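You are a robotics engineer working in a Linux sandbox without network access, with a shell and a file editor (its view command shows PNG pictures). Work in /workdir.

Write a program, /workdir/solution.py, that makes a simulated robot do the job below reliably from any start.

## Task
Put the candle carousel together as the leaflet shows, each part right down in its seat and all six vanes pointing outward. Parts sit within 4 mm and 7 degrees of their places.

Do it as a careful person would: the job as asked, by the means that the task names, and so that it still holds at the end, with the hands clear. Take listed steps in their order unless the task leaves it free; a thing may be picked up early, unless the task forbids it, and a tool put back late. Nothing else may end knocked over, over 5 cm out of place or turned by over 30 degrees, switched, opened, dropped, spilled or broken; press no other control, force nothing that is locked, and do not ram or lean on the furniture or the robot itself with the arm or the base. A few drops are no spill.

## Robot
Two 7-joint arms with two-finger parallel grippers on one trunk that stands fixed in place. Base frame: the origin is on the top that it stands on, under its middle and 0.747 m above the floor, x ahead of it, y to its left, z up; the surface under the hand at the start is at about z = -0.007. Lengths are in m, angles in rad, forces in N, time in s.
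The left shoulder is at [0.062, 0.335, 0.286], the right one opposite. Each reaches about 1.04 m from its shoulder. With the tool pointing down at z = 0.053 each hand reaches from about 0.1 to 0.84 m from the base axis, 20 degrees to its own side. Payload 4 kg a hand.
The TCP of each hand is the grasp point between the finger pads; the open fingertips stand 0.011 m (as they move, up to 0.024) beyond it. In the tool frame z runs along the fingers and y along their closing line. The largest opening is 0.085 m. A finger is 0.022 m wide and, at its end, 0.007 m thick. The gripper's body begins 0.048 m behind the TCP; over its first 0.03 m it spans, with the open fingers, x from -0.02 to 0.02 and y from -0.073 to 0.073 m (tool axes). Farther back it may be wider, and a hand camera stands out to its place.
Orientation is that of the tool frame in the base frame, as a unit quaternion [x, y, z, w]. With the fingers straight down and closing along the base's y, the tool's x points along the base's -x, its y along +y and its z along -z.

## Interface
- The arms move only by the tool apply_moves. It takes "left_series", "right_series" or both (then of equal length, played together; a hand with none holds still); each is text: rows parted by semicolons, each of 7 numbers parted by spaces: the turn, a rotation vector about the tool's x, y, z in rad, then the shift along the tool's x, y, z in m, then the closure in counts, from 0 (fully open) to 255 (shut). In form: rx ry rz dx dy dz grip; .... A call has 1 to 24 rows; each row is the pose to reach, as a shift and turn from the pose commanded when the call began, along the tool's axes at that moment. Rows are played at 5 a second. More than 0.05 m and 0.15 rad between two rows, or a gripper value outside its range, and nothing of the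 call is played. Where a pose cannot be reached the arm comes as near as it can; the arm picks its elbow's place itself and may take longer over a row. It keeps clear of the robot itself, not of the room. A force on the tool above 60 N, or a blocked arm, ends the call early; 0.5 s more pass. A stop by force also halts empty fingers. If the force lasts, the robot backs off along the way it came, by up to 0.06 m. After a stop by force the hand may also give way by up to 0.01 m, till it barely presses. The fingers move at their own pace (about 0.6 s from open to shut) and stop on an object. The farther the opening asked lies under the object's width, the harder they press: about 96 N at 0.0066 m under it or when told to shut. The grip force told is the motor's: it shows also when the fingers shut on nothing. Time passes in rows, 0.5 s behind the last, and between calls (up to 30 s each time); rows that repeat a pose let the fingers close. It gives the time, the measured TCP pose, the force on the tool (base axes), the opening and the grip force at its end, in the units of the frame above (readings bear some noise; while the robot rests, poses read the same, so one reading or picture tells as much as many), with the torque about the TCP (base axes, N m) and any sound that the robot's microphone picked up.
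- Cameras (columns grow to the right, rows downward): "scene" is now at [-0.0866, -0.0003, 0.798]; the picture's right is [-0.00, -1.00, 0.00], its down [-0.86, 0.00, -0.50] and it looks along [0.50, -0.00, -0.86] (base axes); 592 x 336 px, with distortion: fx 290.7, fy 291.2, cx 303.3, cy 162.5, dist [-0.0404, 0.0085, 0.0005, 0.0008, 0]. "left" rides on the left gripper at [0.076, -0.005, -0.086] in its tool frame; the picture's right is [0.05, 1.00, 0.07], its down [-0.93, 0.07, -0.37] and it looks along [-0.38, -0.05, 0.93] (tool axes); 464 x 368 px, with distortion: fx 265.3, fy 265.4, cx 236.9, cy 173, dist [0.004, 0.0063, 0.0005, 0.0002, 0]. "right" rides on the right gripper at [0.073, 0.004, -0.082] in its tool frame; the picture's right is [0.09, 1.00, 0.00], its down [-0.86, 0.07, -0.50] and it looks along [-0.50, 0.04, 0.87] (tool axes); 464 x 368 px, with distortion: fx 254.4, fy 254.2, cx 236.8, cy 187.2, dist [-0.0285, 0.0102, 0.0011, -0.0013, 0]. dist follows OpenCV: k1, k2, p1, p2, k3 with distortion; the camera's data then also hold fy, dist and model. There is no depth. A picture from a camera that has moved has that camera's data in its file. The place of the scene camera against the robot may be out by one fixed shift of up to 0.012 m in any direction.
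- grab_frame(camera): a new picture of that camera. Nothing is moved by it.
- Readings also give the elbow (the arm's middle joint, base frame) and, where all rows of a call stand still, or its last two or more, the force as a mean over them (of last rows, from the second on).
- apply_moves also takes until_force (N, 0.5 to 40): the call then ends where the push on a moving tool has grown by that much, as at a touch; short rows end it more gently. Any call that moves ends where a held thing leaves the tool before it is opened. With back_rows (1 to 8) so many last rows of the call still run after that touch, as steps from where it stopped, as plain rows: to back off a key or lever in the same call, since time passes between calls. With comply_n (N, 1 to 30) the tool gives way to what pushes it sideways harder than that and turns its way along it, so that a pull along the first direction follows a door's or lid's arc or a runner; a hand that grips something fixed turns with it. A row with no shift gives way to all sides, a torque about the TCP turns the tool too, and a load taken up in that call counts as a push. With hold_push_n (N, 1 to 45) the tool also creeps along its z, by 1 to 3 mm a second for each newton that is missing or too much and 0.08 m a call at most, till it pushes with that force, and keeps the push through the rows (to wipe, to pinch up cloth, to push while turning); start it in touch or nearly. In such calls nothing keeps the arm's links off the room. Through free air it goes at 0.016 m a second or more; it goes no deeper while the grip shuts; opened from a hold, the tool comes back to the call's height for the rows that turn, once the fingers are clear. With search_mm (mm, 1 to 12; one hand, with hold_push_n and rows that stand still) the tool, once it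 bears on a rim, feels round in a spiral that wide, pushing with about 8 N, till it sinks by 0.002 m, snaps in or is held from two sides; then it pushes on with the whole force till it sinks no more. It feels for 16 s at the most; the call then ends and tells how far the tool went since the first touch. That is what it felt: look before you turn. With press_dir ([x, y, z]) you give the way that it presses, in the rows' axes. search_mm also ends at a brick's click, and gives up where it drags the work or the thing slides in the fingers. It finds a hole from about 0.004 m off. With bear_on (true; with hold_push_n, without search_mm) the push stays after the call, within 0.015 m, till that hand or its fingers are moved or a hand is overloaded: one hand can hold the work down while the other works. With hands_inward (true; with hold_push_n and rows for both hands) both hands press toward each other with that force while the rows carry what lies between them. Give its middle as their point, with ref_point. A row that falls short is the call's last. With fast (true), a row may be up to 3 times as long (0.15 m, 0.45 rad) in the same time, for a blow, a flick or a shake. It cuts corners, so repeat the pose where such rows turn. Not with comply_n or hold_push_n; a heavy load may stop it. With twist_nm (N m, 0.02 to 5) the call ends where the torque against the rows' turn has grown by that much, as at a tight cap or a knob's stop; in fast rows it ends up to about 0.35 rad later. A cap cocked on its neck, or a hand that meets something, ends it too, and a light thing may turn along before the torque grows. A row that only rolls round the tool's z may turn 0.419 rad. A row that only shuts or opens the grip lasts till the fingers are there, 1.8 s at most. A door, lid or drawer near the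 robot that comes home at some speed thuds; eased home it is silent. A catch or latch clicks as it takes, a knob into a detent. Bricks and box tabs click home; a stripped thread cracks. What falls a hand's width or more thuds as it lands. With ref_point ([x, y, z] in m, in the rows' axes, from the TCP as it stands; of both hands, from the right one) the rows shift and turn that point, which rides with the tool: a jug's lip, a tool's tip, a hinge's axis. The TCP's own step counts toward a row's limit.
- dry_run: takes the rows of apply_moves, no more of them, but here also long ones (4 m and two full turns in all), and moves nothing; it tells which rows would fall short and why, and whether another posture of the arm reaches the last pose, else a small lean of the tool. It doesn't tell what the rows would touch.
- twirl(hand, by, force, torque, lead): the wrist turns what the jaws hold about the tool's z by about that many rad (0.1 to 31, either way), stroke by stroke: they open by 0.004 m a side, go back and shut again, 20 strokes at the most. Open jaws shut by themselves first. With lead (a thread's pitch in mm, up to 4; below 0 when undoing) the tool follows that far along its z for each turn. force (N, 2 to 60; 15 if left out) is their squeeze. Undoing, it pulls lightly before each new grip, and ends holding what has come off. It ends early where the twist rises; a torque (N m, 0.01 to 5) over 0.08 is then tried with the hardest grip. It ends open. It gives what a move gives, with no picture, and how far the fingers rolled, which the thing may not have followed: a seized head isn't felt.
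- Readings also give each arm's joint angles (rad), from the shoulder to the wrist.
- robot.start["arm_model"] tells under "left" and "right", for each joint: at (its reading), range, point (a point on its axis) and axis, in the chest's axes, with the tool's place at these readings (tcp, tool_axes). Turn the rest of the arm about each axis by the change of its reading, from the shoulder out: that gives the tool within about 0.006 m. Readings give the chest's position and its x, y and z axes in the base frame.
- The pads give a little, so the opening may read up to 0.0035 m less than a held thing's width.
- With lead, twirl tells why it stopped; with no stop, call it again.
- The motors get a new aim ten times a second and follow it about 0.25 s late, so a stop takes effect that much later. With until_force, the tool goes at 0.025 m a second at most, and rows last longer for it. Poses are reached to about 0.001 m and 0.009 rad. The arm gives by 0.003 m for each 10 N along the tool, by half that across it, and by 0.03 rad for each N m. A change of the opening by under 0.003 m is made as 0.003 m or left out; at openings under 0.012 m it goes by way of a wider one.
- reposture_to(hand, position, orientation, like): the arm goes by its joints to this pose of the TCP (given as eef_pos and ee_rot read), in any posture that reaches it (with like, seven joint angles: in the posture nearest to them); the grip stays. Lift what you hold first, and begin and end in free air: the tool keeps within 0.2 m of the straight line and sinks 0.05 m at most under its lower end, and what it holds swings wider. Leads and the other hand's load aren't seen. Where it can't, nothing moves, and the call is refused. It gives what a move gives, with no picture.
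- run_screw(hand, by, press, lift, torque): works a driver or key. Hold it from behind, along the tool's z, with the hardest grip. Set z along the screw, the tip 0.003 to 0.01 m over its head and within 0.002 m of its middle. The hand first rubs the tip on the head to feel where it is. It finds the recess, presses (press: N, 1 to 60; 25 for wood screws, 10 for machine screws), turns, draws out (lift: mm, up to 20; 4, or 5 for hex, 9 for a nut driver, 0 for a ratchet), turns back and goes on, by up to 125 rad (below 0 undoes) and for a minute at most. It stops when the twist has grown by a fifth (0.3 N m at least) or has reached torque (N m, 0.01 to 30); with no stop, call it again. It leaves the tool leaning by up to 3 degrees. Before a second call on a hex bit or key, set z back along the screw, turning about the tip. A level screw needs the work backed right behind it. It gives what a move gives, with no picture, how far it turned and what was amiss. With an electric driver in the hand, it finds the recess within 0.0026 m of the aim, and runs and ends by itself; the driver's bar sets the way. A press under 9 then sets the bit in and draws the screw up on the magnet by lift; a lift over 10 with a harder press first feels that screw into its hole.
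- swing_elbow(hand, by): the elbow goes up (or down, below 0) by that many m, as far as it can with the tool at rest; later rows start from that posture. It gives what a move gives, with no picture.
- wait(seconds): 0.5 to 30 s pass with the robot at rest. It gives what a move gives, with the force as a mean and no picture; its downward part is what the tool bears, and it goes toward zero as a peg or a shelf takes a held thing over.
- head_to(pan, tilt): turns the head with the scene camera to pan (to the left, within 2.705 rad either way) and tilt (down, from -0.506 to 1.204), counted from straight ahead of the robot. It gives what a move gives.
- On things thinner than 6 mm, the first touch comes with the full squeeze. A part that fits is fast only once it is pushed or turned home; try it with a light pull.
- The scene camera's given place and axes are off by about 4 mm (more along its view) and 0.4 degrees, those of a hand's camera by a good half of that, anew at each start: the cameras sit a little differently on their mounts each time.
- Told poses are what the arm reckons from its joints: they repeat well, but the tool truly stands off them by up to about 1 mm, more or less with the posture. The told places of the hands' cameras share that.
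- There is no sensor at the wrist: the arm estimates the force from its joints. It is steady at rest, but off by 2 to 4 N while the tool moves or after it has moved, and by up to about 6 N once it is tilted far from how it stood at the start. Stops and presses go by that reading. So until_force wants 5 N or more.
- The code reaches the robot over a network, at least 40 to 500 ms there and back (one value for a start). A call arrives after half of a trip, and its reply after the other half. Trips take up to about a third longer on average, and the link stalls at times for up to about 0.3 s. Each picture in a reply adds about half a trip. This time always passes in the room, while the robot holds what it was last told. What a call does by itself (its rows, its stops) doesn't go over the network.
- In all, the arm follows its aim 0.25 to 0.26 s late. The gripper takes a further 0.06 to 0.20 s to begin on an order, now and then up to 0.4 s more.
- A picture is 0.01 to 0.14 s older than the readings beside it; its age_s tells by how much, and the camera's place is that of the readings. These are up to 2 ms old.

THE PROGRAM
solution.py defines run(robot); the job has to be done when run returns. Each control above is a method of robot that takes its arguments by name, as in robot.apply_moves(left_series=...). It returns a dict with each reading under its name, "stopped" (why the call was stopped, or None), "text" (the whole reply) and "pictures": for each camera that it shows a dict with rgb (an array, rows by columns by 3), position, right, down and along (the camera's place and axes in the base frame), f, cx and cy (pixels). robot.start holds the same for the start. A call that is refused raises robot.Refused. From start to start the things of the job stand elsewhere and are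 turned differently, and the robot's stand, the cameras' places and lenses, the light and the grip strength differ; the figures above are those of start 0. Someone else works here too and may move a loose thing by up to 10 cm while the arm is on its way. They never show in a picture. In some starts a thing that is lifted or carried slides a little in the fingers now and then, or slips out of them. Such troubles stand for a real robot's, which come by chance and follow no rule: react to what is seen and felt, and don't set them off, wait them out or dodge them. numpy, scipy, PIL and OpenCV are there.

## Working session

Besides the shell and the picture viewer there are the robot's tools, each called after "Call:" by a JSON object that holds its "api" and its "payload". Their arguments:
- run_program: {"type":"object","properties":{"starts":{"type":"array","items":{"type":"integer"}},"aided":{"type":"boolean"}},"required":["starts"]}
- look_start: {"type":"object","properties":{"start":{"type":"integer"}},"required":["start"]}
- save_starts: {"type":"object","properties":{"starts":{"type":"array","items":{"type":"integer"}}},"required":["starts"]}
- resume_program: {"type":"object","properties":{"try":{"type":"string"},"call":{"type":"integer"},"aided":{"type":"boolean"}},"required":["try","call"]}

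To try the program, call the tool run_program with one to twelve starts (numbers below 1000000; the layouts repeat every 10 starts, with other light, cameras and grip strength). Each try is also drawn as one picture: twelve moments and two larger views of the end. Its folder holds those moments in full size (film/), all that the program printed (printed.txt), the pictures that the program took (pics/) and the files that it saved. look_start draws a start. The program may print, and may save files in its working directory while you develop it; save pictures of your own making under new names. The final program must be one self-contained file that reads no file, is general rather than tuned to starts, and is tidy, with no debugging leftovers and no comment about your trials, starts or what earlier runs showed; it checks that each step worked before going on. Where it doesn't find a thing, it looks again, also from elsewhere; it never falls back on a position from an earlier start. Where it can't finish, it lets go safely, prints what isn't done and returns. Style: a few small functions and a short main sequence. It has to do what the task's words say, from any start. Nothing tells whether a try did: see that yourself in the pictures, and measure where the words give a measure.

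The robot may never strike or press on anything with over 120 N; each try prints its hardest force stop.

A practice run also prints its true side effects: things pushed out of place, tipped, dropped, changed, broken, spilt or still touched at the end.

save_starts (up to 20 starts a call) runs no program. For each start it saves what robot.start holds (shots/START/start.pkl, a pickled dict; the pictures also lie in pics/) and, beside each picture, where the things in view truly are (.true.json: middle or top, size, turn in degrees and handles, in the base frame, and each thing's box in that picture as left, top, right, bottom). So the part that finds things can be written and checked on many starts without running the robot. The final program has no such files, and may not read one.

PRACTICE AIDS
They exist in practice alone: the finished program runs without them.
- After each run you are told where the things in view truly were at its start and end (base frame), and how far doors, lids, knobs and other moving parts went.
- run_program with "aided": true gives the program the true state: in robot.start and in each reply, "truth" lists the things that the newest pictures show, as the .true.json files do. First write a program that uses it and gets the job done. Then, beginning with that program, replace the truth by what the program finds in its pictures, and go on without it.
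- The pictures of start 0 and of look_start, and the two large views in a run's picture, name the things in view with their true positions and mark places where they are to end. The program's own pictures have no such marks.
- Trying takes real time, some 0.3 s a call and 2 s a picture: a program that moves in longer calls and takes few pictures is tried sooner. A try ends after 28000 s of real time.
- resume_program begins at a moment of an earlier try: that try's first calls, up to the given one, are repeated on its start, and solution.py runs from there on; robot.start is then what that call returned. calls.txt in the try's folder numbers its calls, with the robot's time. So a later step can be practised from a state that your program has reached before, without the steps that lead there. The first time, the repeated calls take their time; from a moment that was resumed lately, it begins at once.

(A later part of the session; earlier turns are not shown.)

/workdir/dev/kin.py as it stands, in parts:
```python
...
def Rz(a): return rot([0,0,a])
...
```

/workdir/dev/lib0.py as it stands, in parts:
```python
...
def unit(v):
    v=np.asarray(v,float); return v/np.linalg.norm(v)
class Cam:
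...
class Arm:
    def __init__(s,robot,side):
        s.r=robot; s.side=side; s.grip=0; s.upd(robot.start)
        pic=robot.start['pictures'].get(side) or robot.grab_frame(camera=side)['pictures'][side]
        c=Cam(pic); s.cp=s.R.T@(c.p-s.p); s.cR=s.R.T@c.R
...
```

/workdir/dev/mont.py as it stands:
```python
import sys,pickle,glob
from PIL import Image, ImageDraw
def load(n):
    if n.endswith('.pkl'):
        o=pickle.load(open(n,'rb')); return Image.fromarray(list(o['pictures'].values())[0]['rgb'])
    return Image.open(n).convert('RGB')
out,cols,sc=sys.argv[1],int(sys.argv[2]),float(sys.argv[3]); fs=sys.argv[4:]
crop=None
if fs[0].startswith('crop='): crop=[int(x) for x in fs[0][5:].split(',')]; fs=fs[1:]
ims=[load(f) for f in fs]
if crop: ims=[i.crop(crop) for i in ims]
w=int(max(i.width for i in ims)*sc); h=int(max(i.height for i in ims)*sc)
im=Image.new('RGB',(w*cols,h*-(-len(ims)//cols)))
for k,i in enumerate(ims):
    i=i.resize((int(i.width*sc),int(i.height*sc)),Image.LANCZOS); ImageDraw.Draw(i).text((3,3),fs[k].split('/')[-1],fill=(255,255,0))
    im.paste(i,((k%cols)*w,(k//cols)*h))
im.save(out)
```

Call:
{"api": "run_program", "payload": {"starts": [1], "aided": true}}

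```text
start 1: the program ran to its end; ended at 431 s after 247 calls; force stops 0; side effects: none; picture: runs/005_start1/film.png
truly, at the start (base frame, m): carousel base middle [0.416, -0.053, 0.018], turned 146.0 degrees; turntable middle [0.205, 0.044, 0.073], turned 164.0 degrees; toy fir middle [0.159, 0.152, 0.027], turned -58.0 degrees; toy snowman middle [0.124, -0.099, 0.026], turned 76.0 degrees; turned post middle [0.332, 0.106, 0.062], turned 157.0 degrees; turned post middle [0.41, 0.163, 0.062], turned 121.0 degrees; cross beam middle [0.538, 0.043, 0.003], turned 143.0 degrees; small candle middle [0.363, 0.151, 0.031], turned 129.0 degrees; small candle middle [0.262, 0.178, 0.031], turned 129.0 degrees; small candle middle [0.327, 0.244, 0.031], turned 141.0 degrees; small candle middle [0.304, 0.159, 0.031], turned 167.0 degrees; vane hub middle [0.528, -0.196, 0.01], turned -47.0 degrees; vane middle [0.768, -0.17, 0.019], turned -46.0 degrees; vane middle [0.729, -0.208, 0.019], turned -46.0 degrees; vane middle [0.69, -0.245, 0.019], turned -46.0 degrees; vane middle [0.651, -0.282, 0.019], turned -46.0 degrees
truly, at the end (base frame, m): carousel base middle [0.416, -0.053, 0.018], turned 146.0 degrees; turntable middle [0.205, 0.044, 0.073], turned 164.0 degrees; toy fir middle [0.158, 0.152, 0.027], turned -59.0 degrees; toy snowman middle [0.125, -0.098, 0.026], turned 76.0 degrees; turned post middle [0.332, 0.106, 0.062], turned 157.0 degrees; turned post middle [0.41, 0.163, 0.062], turned 121.0 degrees; cross beam middle [0.537, 0.043, 0.003], turned 143.0 degrees; small candle middle [0.363, 0.151, 0.031], turned 129.0 degrees; small candle middle [0.262, 0.178, 0.031], turned 129.0 degrees; small candle middle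 [0.327, 0.244, 0.031], turned 141.0 degrees; small candle middle [0.304, 0.159, 0.031], turned 167.0 degrees; vane hub middle [0.527, -0.196, 0.01], turned -47.0 degrees; vane middle [0.768, -0.17, 0.019], turned -46.0 degrees; vane middle [0.729, -0.207, 0.019], turned -46.0 degrees; vane middle [0.69, -0.245, 0.019], turned -46.0 degrees; vane middle [0.651, -0.282, 0.02], turned -46.0 degrees
F [-0.4 -0.2  0.4] t 390.5 [0.307, 0.368, -0.335, 1.384, 0.122, 1.407, 0.929]
left go err [-0.7 -0.7 -0.1] [-0.0028  0.     -0.0028] None F [-0.2 -1.5  0.5] t 391.9 [-0.089, 0.705, -0.12, 2.25, -1.555, 1.496, 1.381]
left go err [0.  0.2 0.2] [ 0.     -0.0014  0.0014] None F [ 0.9 -1.2  0.7] t 393.6 [-0.311, 0.705, -0.019, 2.206, -1.281, 1.625, 1.347]
right go err [-0.4 -0.1  0.2] [-0.002 -0.002  0.006] None F [0.6 1.4 1. ] t 396.6 [0.117, 0.415, -0.642, 1.377, 0.25, 1.429, 2.393]
left go err [-0.5  0.4 -0.7] [-0.0014  0.     -0.0057] None F [-0.3 -0.4  3. ] t 398.1 [0.066, 0.719, -0.19, 2.222, -1.747, 1.408, 1.388]
left go err [-0.5 -0.1  1.1] [ 0.0028 -0.0014  0.0042] None F [ 0.9 -2.7  0.4] t 399.9 [-0.311, 0.7, -0.017, 2.213, -1.283, 1.623, 1.351]
right go err [ 0.1 -0.3  0.1] [ 0.0021  0.004  -0.0052] None F [-0.4  1.1  0.4] t 403.3 [0.358, 0.363, -0.253, 1.381, 0.086, 1.412, 0.644]
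right go err [-0.3  0.3  0.5] [-0.    -0.002  0.006] None F [0.5 0.6 0.7] t 405.8 [0.517, 0.346, -0.019, 1.391, 0.007, 1.403, -0.532]
right go err [-0.4 -0.4 -0.7] [-0.0028  0.     -0.0085] None F [0.2 1.  1.1] t 408.8 [-0.421, 0.768, -0.152, 1.995, -1.248, 1.588, 1.175]
left go err [ 0.2 -0.2 -1.1] [-0.     -0.0028  0.    ] None F [ 0.  -0.7  0.1] t 410.5 [0.147, 0.728, -0.25, 2.218, -1.871, 1.347, 1.422]
left go err [0.2 0.2 0.6] [ 0.     -0.0042  0.0014] None F [-1.4 -0.8  1. ] t 411.7 [0.077, 0.74, -0.215, 2.119, -1.759, 1.368, 1.316]
left go err [ 0.3 -0.4  0.3] [0.0028 0.0071 0.0042] None F [ 1.8 -2.   0.9] t 413.6 [-0.311, 0.702, -0.019, 2.211, -1.285, 1.62, 1.34]
left jump err [0.4 0.1 0.3] [-0.002  0.     0.   ] None t 418.1 [-0.204, -0.002, 0.038, 1.885, -0.002, 1.258, 0.244] [-0.24 -0.    0.    1.89 -0.    1.26  0.24]
right go err [0.2 0.  0. ] [-0.004 -0.002  0.008] None F [0.7 0.2 0.5] t 421.1 [0.482, 0.25, -0.148, 1.499, 0.04, 1.396, -0.625]
right jump err [0.4 0.3 0. ] [0.     0.     0.0062] None t 423.5 [0.136, 0.649, 0.005, 0.956, -0.003, 1.536, -0.93] [ 0.14  0.65  0.    0.96  0.    1.53 -0.94]
right go err [-0.3 -0.1  0.6] [ 0.      0.     -0.0027] None F [0.  1.7 2.1] t 426.1 [0.141, 0.864, 0.016, 1.367, -0.016, 0.911, -0.929]
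right go err [-0.1  0.3  0. ] [ 0.0008  0.0018 -0.0027] None F [-0.8  1.1  1.4] t 426.9 [0.143, 0.881, 0.017, 1.372, -0.017, 0.89, -0.927]
grip 170 0.0285 0.1 None [ 0.6231 -0.2529  0.046 ] 428.9
right go err [-0.5 -0.1 -0.8] [ 0.      0.     -0.0027] None F [0.2 0.8 0.5] t 430.6 [0.138, 0.663, 0.009, 1.094, -0.005, 1.384, -0.935]
```

```bash
cd /workdir; head -68 runs/005_start1/printed.txt | grep -v jump| cut -c1-110; grep -E "grip 255|REFU" runs/005_start1/printed.txt | cut -c1-60;  python3 dev/mont.py v/a.png 4 1.5 crop=90,0,390,230 runs/005_start1/{snowman_under,snowman_under2,fir_under,fir_under2,hub_under,hub_under2,beam_under,beam_under2,vane_side1,vane_side2,vane_side3,vane_side4,vane_under,vane_under2,vane_own1,vane_grip}.pkl; python3 dev/mont.py v/b.png 3 1.3 runs/005_start1/basec?.pkl
```

```text
z2 n1
   [-0.2  0.   0.1] [-3. -3. -5.] [0.4 1.8 1.7]
   [-0.2  0.1  0.1] [-3. -1. -5.] [-0.1  1.6  2.1]
   [0.1 0.1 0. ] [-3. -1. -5.] [-0.2  1.1  1.2]
   [-0.   0.1  0.2] [-3. -1. -5.] [0.1 0.6 1.5]
   [-0.1 -0.1  0.1] [-3. -1. -5.] [ 0.1 -0.6  1.2]
   [-0.2  0.4  0.5] [-3. -3. -5.] [1.3 0.1 2.1]
   [-0.1  0.2 -0.2] [-3. -1. -5.] [0.6 0.6 1.8]
   [ 0.1  0.4 -0.1] [-3. -3. -5.] [-0.2  1.1  1.6]
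   [ 0.1  0.1 -0.1] [-3. -1. -5.] [-0.3  1.4  1.6]
z2 n5
   [ 0.4 -0.2  0.2] [-3. -3. -5.] [1.6 0.6 2.6]
   [ 0.2 -0.   0.3] [-3. -1. -5.] [0.1 0.4 1.5]
   [0.2 0.1 0.2] [-3. -1. -5.] [-0.9  0.4  2.1]
   [0.1 0.1 0.4] [-3. -1. -5.] [-0.9  1.4  2.9]
   [ 0.   0.2 -0.5] [-3. -1. -5.] [-0.7  1.6  3.2]
   [ 0.1  0.3 -0.2] [-3. -1. -5.] [-1.   0.8  2.7]
   [0.1 0.3 0. ] [-3. -1. -5.] [1.6 0.7 1.2]
   [0.1 0.7 0. ] [-3. -1. -5.] [1.2 0.4 1.8]
   [0.3 0.4 0.3] [-3. -1. -5.] [1.6 0.1 2.4]
z2 hold5
   [-0.2  0.7 -0.1] [-3. -1. -5.] [-0.2  0.6  1.9]
   [-0.2  0.1 -0.1] [-3. -1. -5.] [0.6 1.3 1.6]
   [-0.1  0.4  0. ] [-3. -1. -5.] [0.4 1.3 0.7]
   [ 0.1  0.1 -0.2] [-3. -1. -5.] [0.1 1.7 1.8]
   [ 0.1  0.  -0.3] [-3. -1. -5.] [-0.1  1.7  2.7]
   [ 0.1  0.  -0.2] [-3. -1. -5.] [0.3 2.  1.3]
   [-0.2  0.1 -0.3] [-3. -1. -5.] [0.7 1.1 1.1]
   [-0.   0.3 -0.1] [-3. -1. -5.] [1.6 1.2 0.7]
   [-0.1  0.2 -0.2] [-3. -1. -5.] [1.6 1.3 1. ]
z5 uf
   [-0.1 -0.1  0.8] [-3. -3. -5.] [0.4 0.4 2.9]
   [ 0.2 -0.1  0. ] [-3. -1. -5.] [-1.   0.4  1.7]
   [ 0.1 -0.1  0.5] [-3. -1. -5.] [-0.3  0.8  1.6]
   [0.2 0.3 0. ] [-3. -1. -5.] [-0.8  0.   1.3]
   [ 0.3 -0.5  0.1] [-3. -1. -5.] [-0.3  1.2  1. ]
   [ 0.2  0.1 -0. ] [-3. -1. -5.] [0.4 0.4 1.1]
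   [ 0.2 -0.1  0.5] [-3. -1. -5.] [1.8 0.3 1.5]
   [-0.1 -0.   0.3] [-3. -1. -5.] [1.2 0.8 1. ]
   [ 0.2 -0.6  0.3] [-3. -1. -5.] [0.2 0.8 1.5]
x.2
   [-0.3 -0.3  0.3] [-3. -3. -5.] [0.3 0.9 2.1]
   [-0.5 -0.3 -0.2] [-3. -1. -5.] [0.3 1.  2.2]
   [-0.7 -0.3 -0.2] [-3. -1. -5.] [0.4 1.1 2. ]
   [ 0.1 -0.5 -0.1] [-3. -1. -5.] [-0.8  0.8  2.2]
   [-0.2 -0.6 -0.1] [-3. -1. -5.] [-0.8  0.7  2.4]
   [-0.4 -0.6 -0.1] [-3. -1. -5.] [-0.8  0.9  2.2]
   [ 0.   0.5 -0.2] [-3. -1. -5.] [-0.3  1.6  1.6]
   [-0.2  0.4 -0.2] [-3. -1. -5.] [-0.2  1.5  1.5]
   [0.5 0.3 0. ] [-3. -1. -5.] [0.4 1.5 1.9]
y.2
   [ 0.1 -0.4  0.1] [-3. -3. -5.] [0.4 0.7 0.3]
   [ 0.1 -0.8 -0.4] [-3. -1. -5.] [0.7 0.7 0.3]
   [ 0.5  0.1 -0.4] [-3. -1. -5.] [0.3 0.5 0. ]
   [ 0.4 -0.2 -0.4] [-3. -1. -5.] [0.3 0.6 0. ]
   [ 0.4 -0.4 -0.4] [-3. -1. -5.] [ 0.2  0.7 -0.1]
   [ 0.4 -0.6 -0.4] [-3. -1. -5.] [0.3 0.6 0.1]
   [ 0.4 -0.8 -0.4] [-3. -1. -5.] [0.2 0.5 0. ]
   [ 0.  -0.2 -0.1] [-3. -1. -5.] [-0.2  0.9  0.9]
   [ 0.1 -0.4  0.1] [-3. -1. -5.] [-0.1  0.8  1.1]
grip 255 0.0245 57.5 None [ 0.1231 -0.0992  0.0239] 159.0
grip 255 0.026 58.0 None [0.1594 0.1516 0.0292] 207.4
grip 255 0.0555 57.8 None [ 0.5282 -0.1968  0.0177] 265.6
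grip 255 0.0248 57.7 None [0.5383 0.0424 0.0215] 315.5
grip 255 0.0095 58.3 None [ 0.6235 -0.2527  0.0453] 365.9
```

View /workdir/v/a.png

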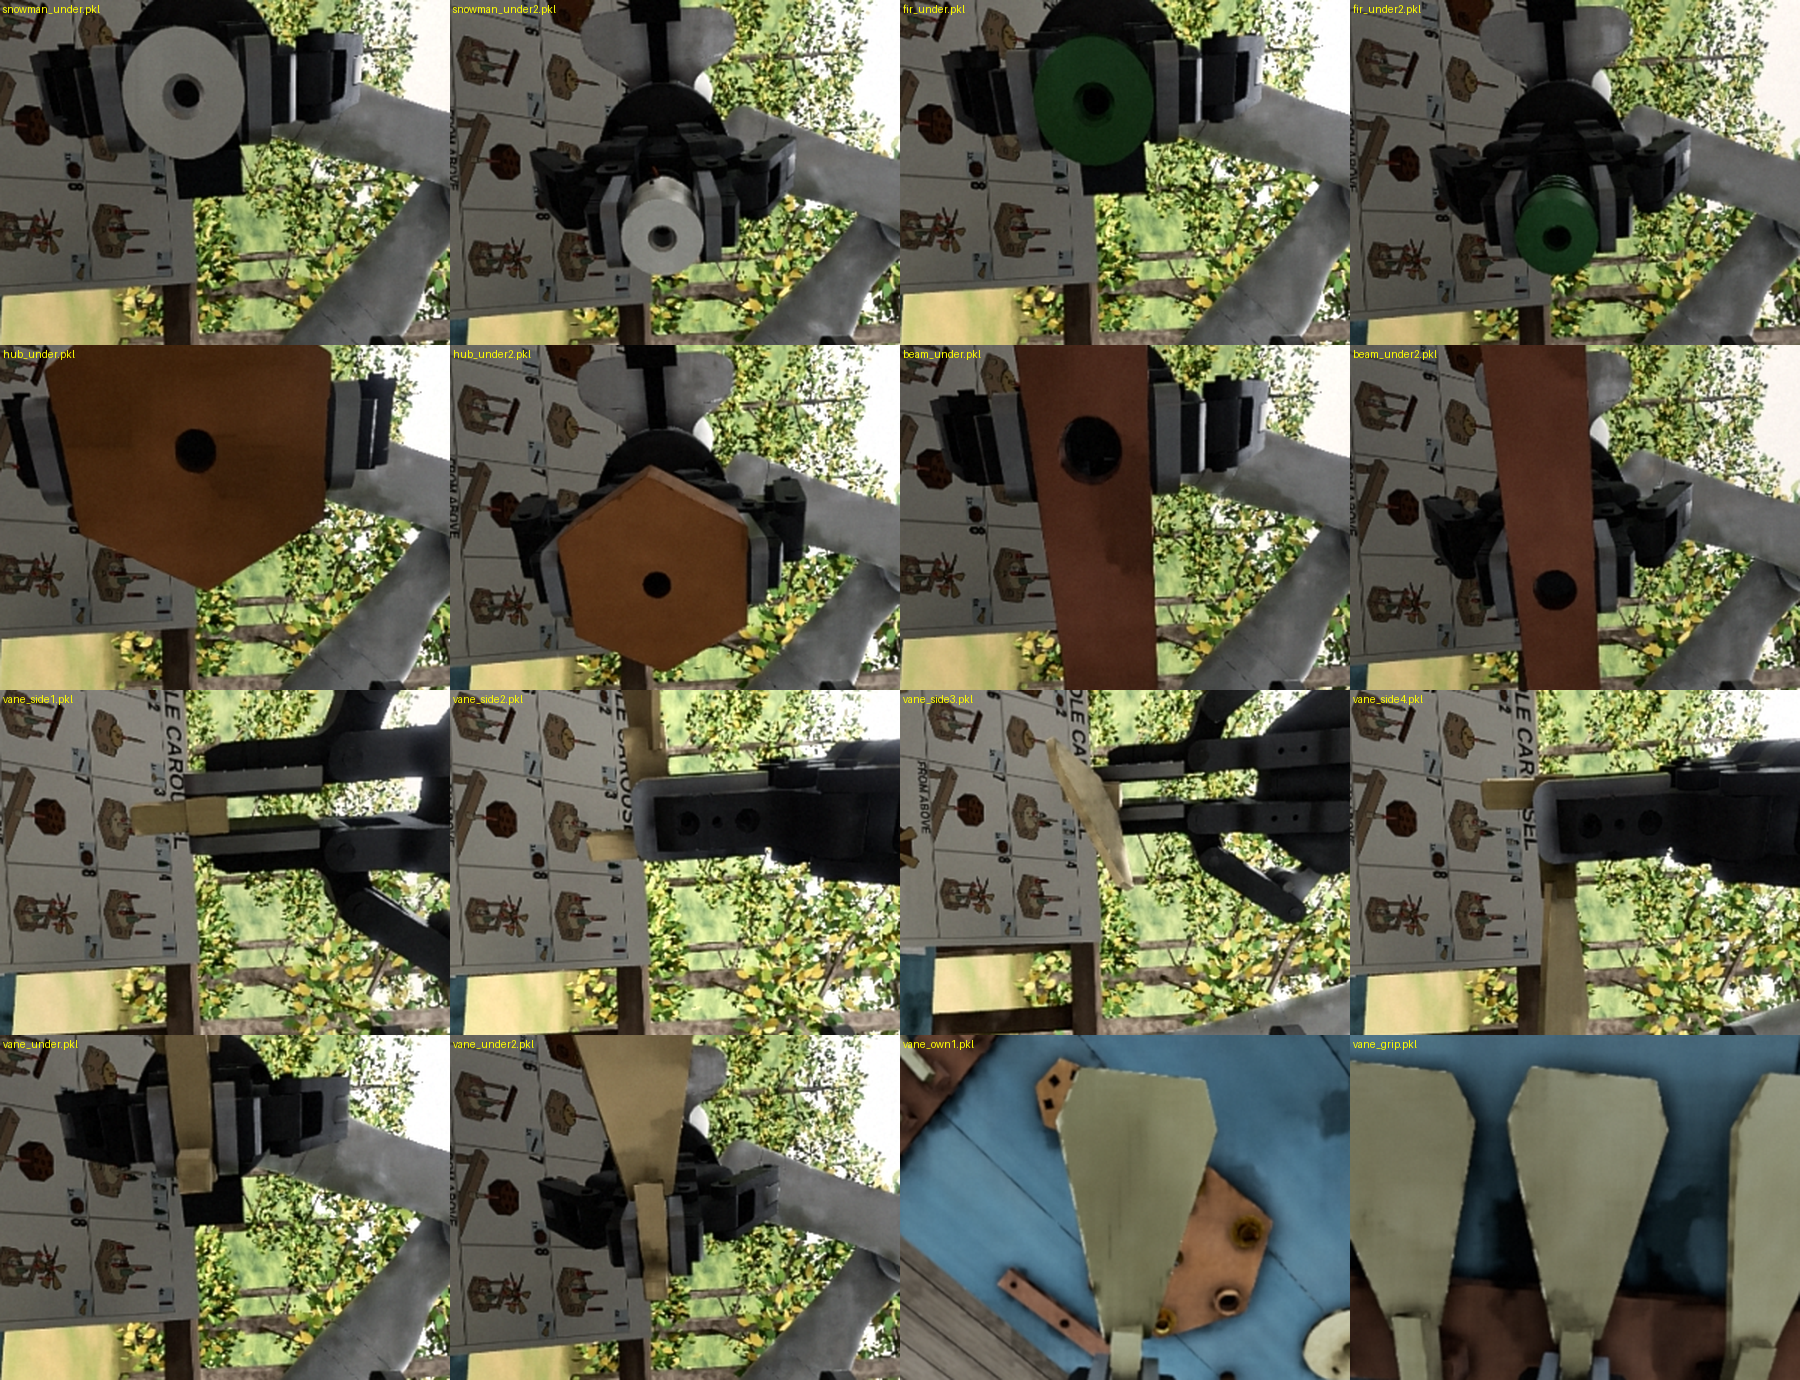

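View /workdir/v/b.png

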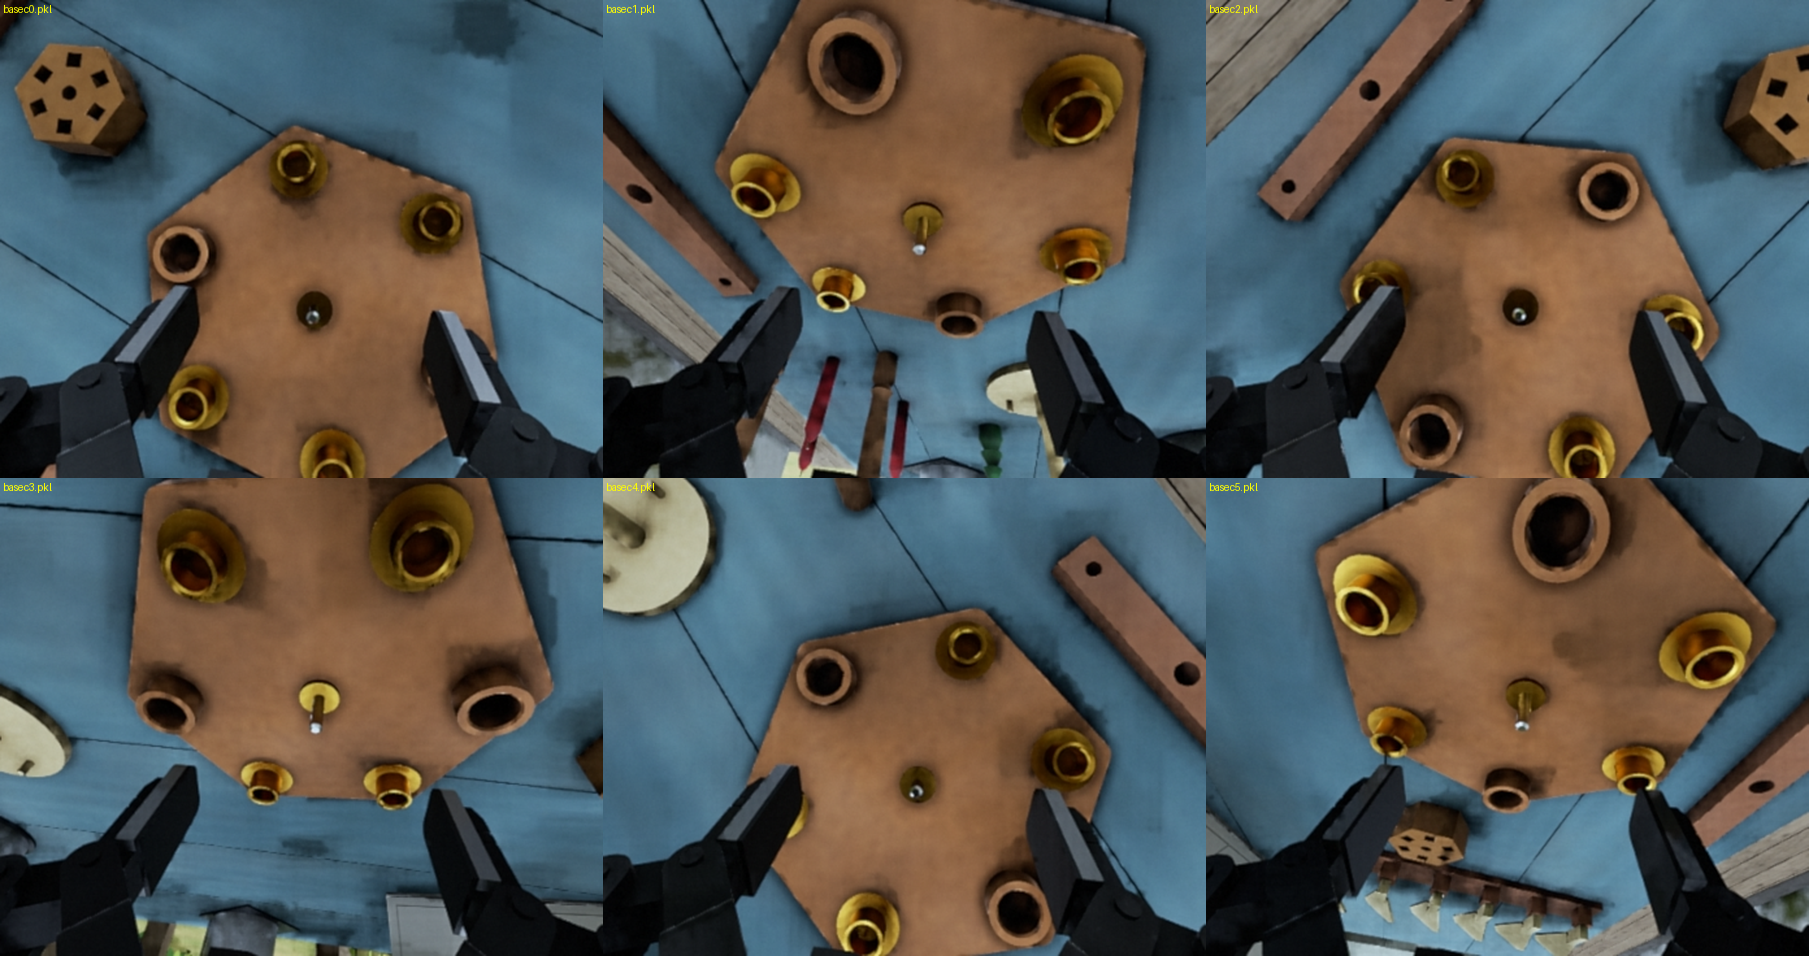

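```bash
cd /workdir && cat > dev/rect.py <<'EOF'
exec(open('dev/lib0.py').read()); exec(open('dev/kin.py').read())
def load(f):
    o=pickle.load(open(f,'rb')); return Cam(list(o['pictures'].values())[0])
def rect(c,O,a,b,ra,rb,k=10,gam=0.6,grid=5):
    A,B=np.meshgrid(np.arange(ra[0]*k,ra[1]*k)/k/1000,np.arange(rb[0]*k,rb[1]*k)/k/1000)
    P=O+A[...,None]*a+B[...,None]*b
    q=(P.reshape(-1,3)-c.p)@c.R; x=q[:,0]/q[:,2]; y=q[:,1]/q[:,2]; r=x*x+y*y; d=c.d; g=1+d[0]*r+d[1]*r*r
    uv=np.c_[(x*g+2*d[2]*x*y+d[3]*(r+2*x*x))*c.K[0,0]+c.K[0,2],(y*g+d[2]*(r+2*y*y)+2*d[3]*x*y)*c.K[1,1]+c.K[1,2]].reshape(*A.shape,2).astype('f4')
    im=cv2.remap(c.rgb,uv,None,cv2.INTER_CUBIC); im=(255*(im/255)**gam).astype('u1'); ov=im.copy()
    for t in range(ra[0],ra[1]):
        if t%grid==0: cv2.line(ov,((t-ra[0])*k,0),((t-ra[0])*k,9999),(0,255,255),1)
    for t in range(rb[0],rb[1]):
        if t%grid==0: cv2.line(ov,(0,(t-rb[0])*k),(9999,(t-rb[0])*k),(0,255,255),1)
    im=cv2.addWeighted(im,.65,ov,.35,0)
    for t in range(ra[0],ra[1]):
        if t%10==0: cv2.putText(im,str(t),((t-ra[0])*k+2,12),0,.45,(255,0,255),1)
    for t in range(rb[0],rb[1]):
        if t%10==0: cv2.putText(im,str(t),(2,(t-rb[0])*k-2),0,.45,(255,0,255),1)
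    return im
def side(f,ra,rb,k=10):
    c=load(f+'.pkl'); o=pickle.load(open(f+'.pose','rb')); p=np.array(o['right_eef_pos']); R=Rot.from_quat(o['right_ee_rot']).as_matrix()
    a=-R[:,2]; b=unit(np.cross(p-c.p,a)); return rect(c,p,a,b,ra,rb,k)
def stack(rows,out):
    W=max(sum(i.shape[1]+4 for i in r) for r in rows); H=sum(max(i.shape[0] for i in r)+4 for r in rows); im=np.zeros((H,W,3),'u1'); y=0
    for r in rows:
        x=0
        for i in r: im[y:y+i.shape[0],x:x+i.shape[1]]=i; x+=i.shape[1]+4
        y+=max(i.shape[0] for i in r)+4
    cv2.imwrite(out,im[...,::-1])
EOF
python3 - <<'EOF'
exec(open('dev/rect.py').read())
d='runs/004_start1/'
stack([[side(d+'turntable_side1',(-130,-50),(-15,15)),side(d+'turntable_side0',(-50,40),(-15,15))],[side(d+'post_side0',(-115,30),(-15,15))],[side(d+'post_side1',(-115,30),(-15,15))],[side(d+'snowman_side0',(-35,40),(-18,18)),side(d+'fir_side0',(-45,35),(-18,18))],[side(d+'candle_side0',(-60,25),(-12,12)),side('runs/005_start1/vane_side1',(-50,0),(-12,12))]],'v/a.png')
EOF
```

```text
(no output)
```

View /workdir/v/a.png

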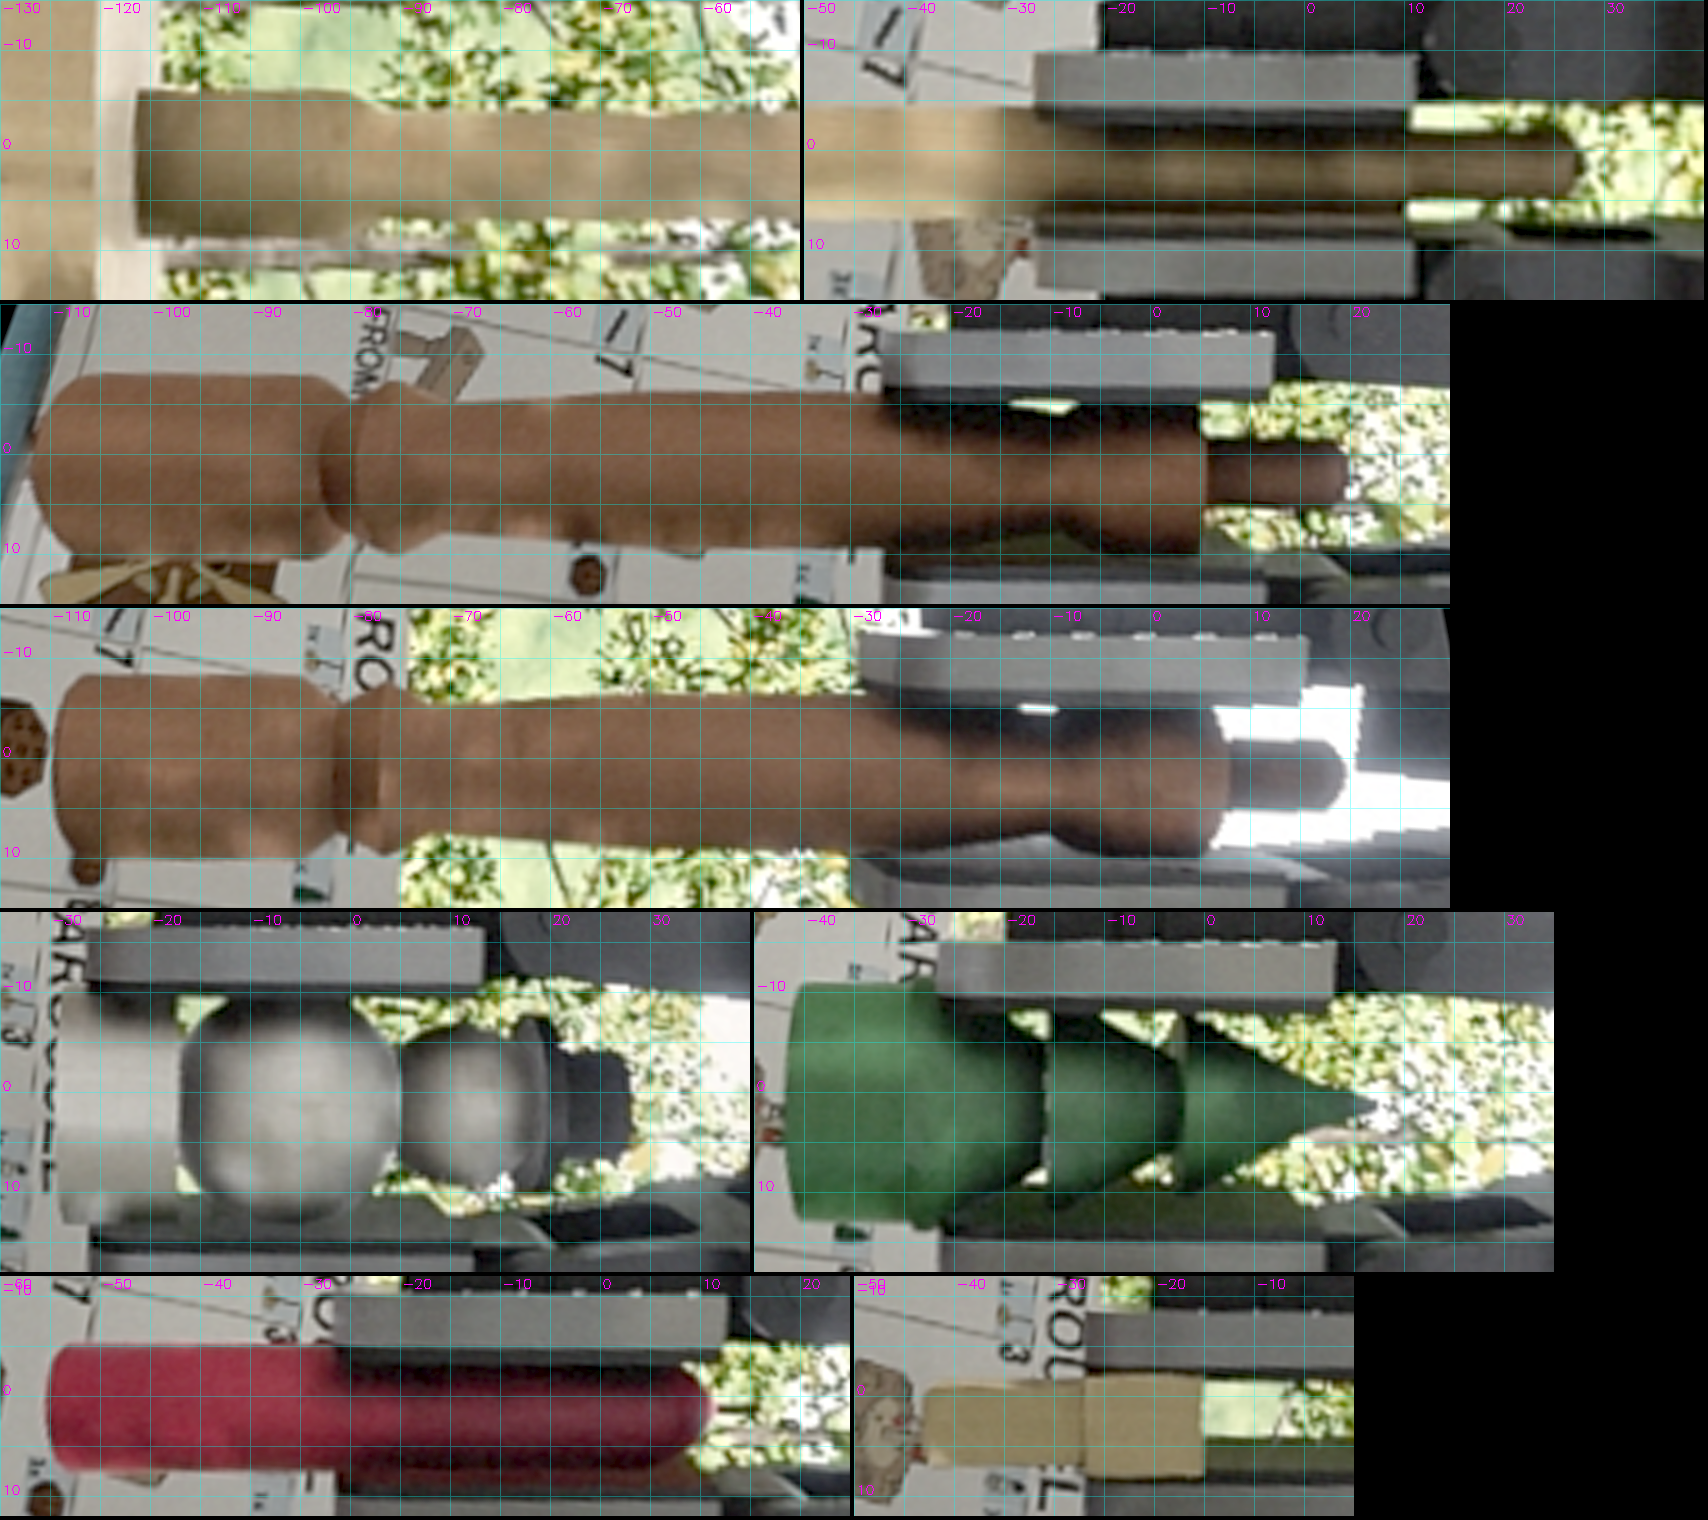

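```bash
cd /workdir && mkdir -p src && cat > src/10_geom.py <<'EOF'
"""Assembles the candle carousel with the right hand, guided by that hand's camera.

Every part has a solid model. Parts are found by colour and shape, measured by fitting the
model's outline to the pictures, and seated by a guarded push whose depth is checked.
"""
import itertools

import cv2
import numpy as np
from scipy import ndimage
from scipy.spatial import ConvexHull
from scipy.spatial.transform import Rotation

MM = 0.001
UP = np.array([0.0, 0.0, 1.0])


class Trouble(Exception):
    """A step did not work."""


# ---------------------------------------------------------------- geometry

def unit(v):
    return v / (np.linalg.norm(v, axis=-1, keepdims=True) + 1e-12)


def pose(at=(0, 0, 0), turn=(0, 0, 0)):
    T = np.eye(4)
    T[:3, :3], T[:3, 3] = cv2.Rodrigues(np.array(turn, float))[0], at
    return T


def yawed(angle, at=(0, 0, 0)):
    return pose(at, (0, 0, angle))


def inv(T):
    return np.linalg.inv(T)


def moved(T, points):
    return points @ T[:3, :3].T + T[:3, 3]


def raised(T, height):
    return pose(UP * height) @ T


def turn_of(T):
    return Rotation.from_matrix(T[:3, :3]).as_rotvec()


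def yaw_of(T):
    return np.arctan2(T[1, 0], T[0, 0])


def around(count):
    return np.arange(count) * 2 * np.pi / count


def ring(radius, z, x=0.0, y=0.0, sides=24, phase=0.0):
    a = around(sides) + phase
    return np.c_[x + radius * np.cos(a), y + radius * np.sin(a), np.full(sides, z)]


def lathe(*profile, **where):
    """Corners of a convex body of revolution, from (z, radius) pairs."""
    return np.vstack([ring(r, z, **where) for z, r in profile])


def box(xs, ys, zs):
    return np.array(list(itertools.product(xs, ys, zs)), float)


class Shape:
    """A union of convex solids with hole rims drawn on it; given in mm, kept in m."""

    def __init__(self, solids, rims=(), lower_rims=()):
        self.solids = [np.asarray(s) * MM for s in solids]
        self.corners = np.vstack(self.solids)
        hulls = [ConvexHull(s) for s in self.solids]
        planes = [np.unique(h.equations.round(7), axis=0) for h in hulls]
        self.planes = np.vstack(planes)
        self.firsts = np.cumsum([0] + [len(p) for p in planes[:-1]])
        edges = [(*np.delete(h.points[h.simplices[i]], k, 0), h.equations[i, :3], h.equations[j, :3])
                 for h in hulls for (i, k), j in np.ndenumerate(h.neighbors)
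                 if i < j and h.equations[i, :3] @ h.equations[j, :3] < 0.9999]
        for loops, face in ((rims, UP), (lower_rims, -UP)):
            edges += [(a * MM, b * MM, face, face) for r in loops for a, b in zip(r, np.roll(r, 1, 0))]
        marks = []
        for a, b, one, other in edges:
            count = max(1, round(np.linalg.norm(b - a) / (1.5 * MM)))
            marks += [(a + (b - a) * (k + 0.5) / count, unit(b - a), one, other) for k in range(count)]
        self.marks, self.along, self.one, self.other = np.array(marks).transpose(1, 0, 2)
        bend = (self.one * self.other).sum(1)
        self.sharp = (bend < 0.5) | (bend > 0.99999)

    def distance(self, points):
        """A lower bound of each point's distance from the shape, negative inside."""
        d = points @ self.planes[:, :3].T + self.planes[:, 3]
        return np.maximum.reduceat(d, self.firsts, axis=1).min(1)

    def hides(self, points, eye):
        """Whether the shape lies between each point and the eye."""
        at_point = points @ self.planes[:, :3].T + self.planes[:, 3] + 0.1 * MM
        slope = self.planes[:, :3] @ eye + self.planes[:, 3] - at_point + 1e-12
        cut = -at_point / slope
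        enter = np.maximum.reduceat(np.where(slope < 0, cut, 0), self.firsts, axis=1)
        leave = np.minimum.reduceat(np.where(slope > 0, cut, 1), self.firsts, axis=1)
        return (np.maximum(enter, 0) < np.minimum(leave, 1)).any(1)

    def outline(self, eye):
        """Indices of the marks that show as edges from the eye."""
        sight = eye - self.marks
        one, other = (self.one * sight).sum(1) > 0, (self.other * sight).sum(1) > 0
        picked = np.flatnonzero((one != other) | (one & self.sharp))
        return picked[~self.hides(self.marks[picked], eye)]


class Body:
    """A shape of some size at a pose in the base frame."""

    def __init__(self, shape, T, size=1.0, name=""):
        self.shape, self.T, self.size, self.name = shape, T, size, name

    @property
    def at(self):
        return self.T[:3, 3]

    def local(self, points):
        return (points - self.at) @ self.T[:3, :3] / self.size

    def world(self, points):
        return moved(self.T, points * self.size)

    def distance(self, points):
        return self.shape.distance(self.local(points)) * self.size

    def hides(self, points, eye):
        return self.shape.hides(self.local(points), self.local(eye))


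EOF
cat > dev/cal1.py <<'EOF'
exec(open('dev/rect.py').read())
c=load('runs/005_start1/base0.pkl')
X,Y=np.eye(3)[:2]
def top(f,O,yaw,ra,rb,k=10,gam=.8):
    R=Rz(np.radians(yaw)); return rect(load(f),np.array(O),R[:,0],R[:,1],ra,rb,k,gam)
stack([[top('runs/005_start1/base2.pkl',[.416,-.053,.029],146,(-110,110),(-100,100),4),top('runs/005_start1/hub_top.pkl',[.528,-.196,.0225],-47,(-35,35),(-35,35),10)],
 [top('runs/005_start1/beam_top.pkl',[.538,.043,.009],143,(-95,95),(-16,16),9)],
 [top('runs/005_start1/vane_top.pkl',[.651,-.282,.027],-46,(-70,60),(-30,30),8),side('runs/005_start1/vane_side4',(-50,0),(-20,60),8)]],'v/a.png')
EOF
python3 dev/cal1.py
```

```text
(no output)
```

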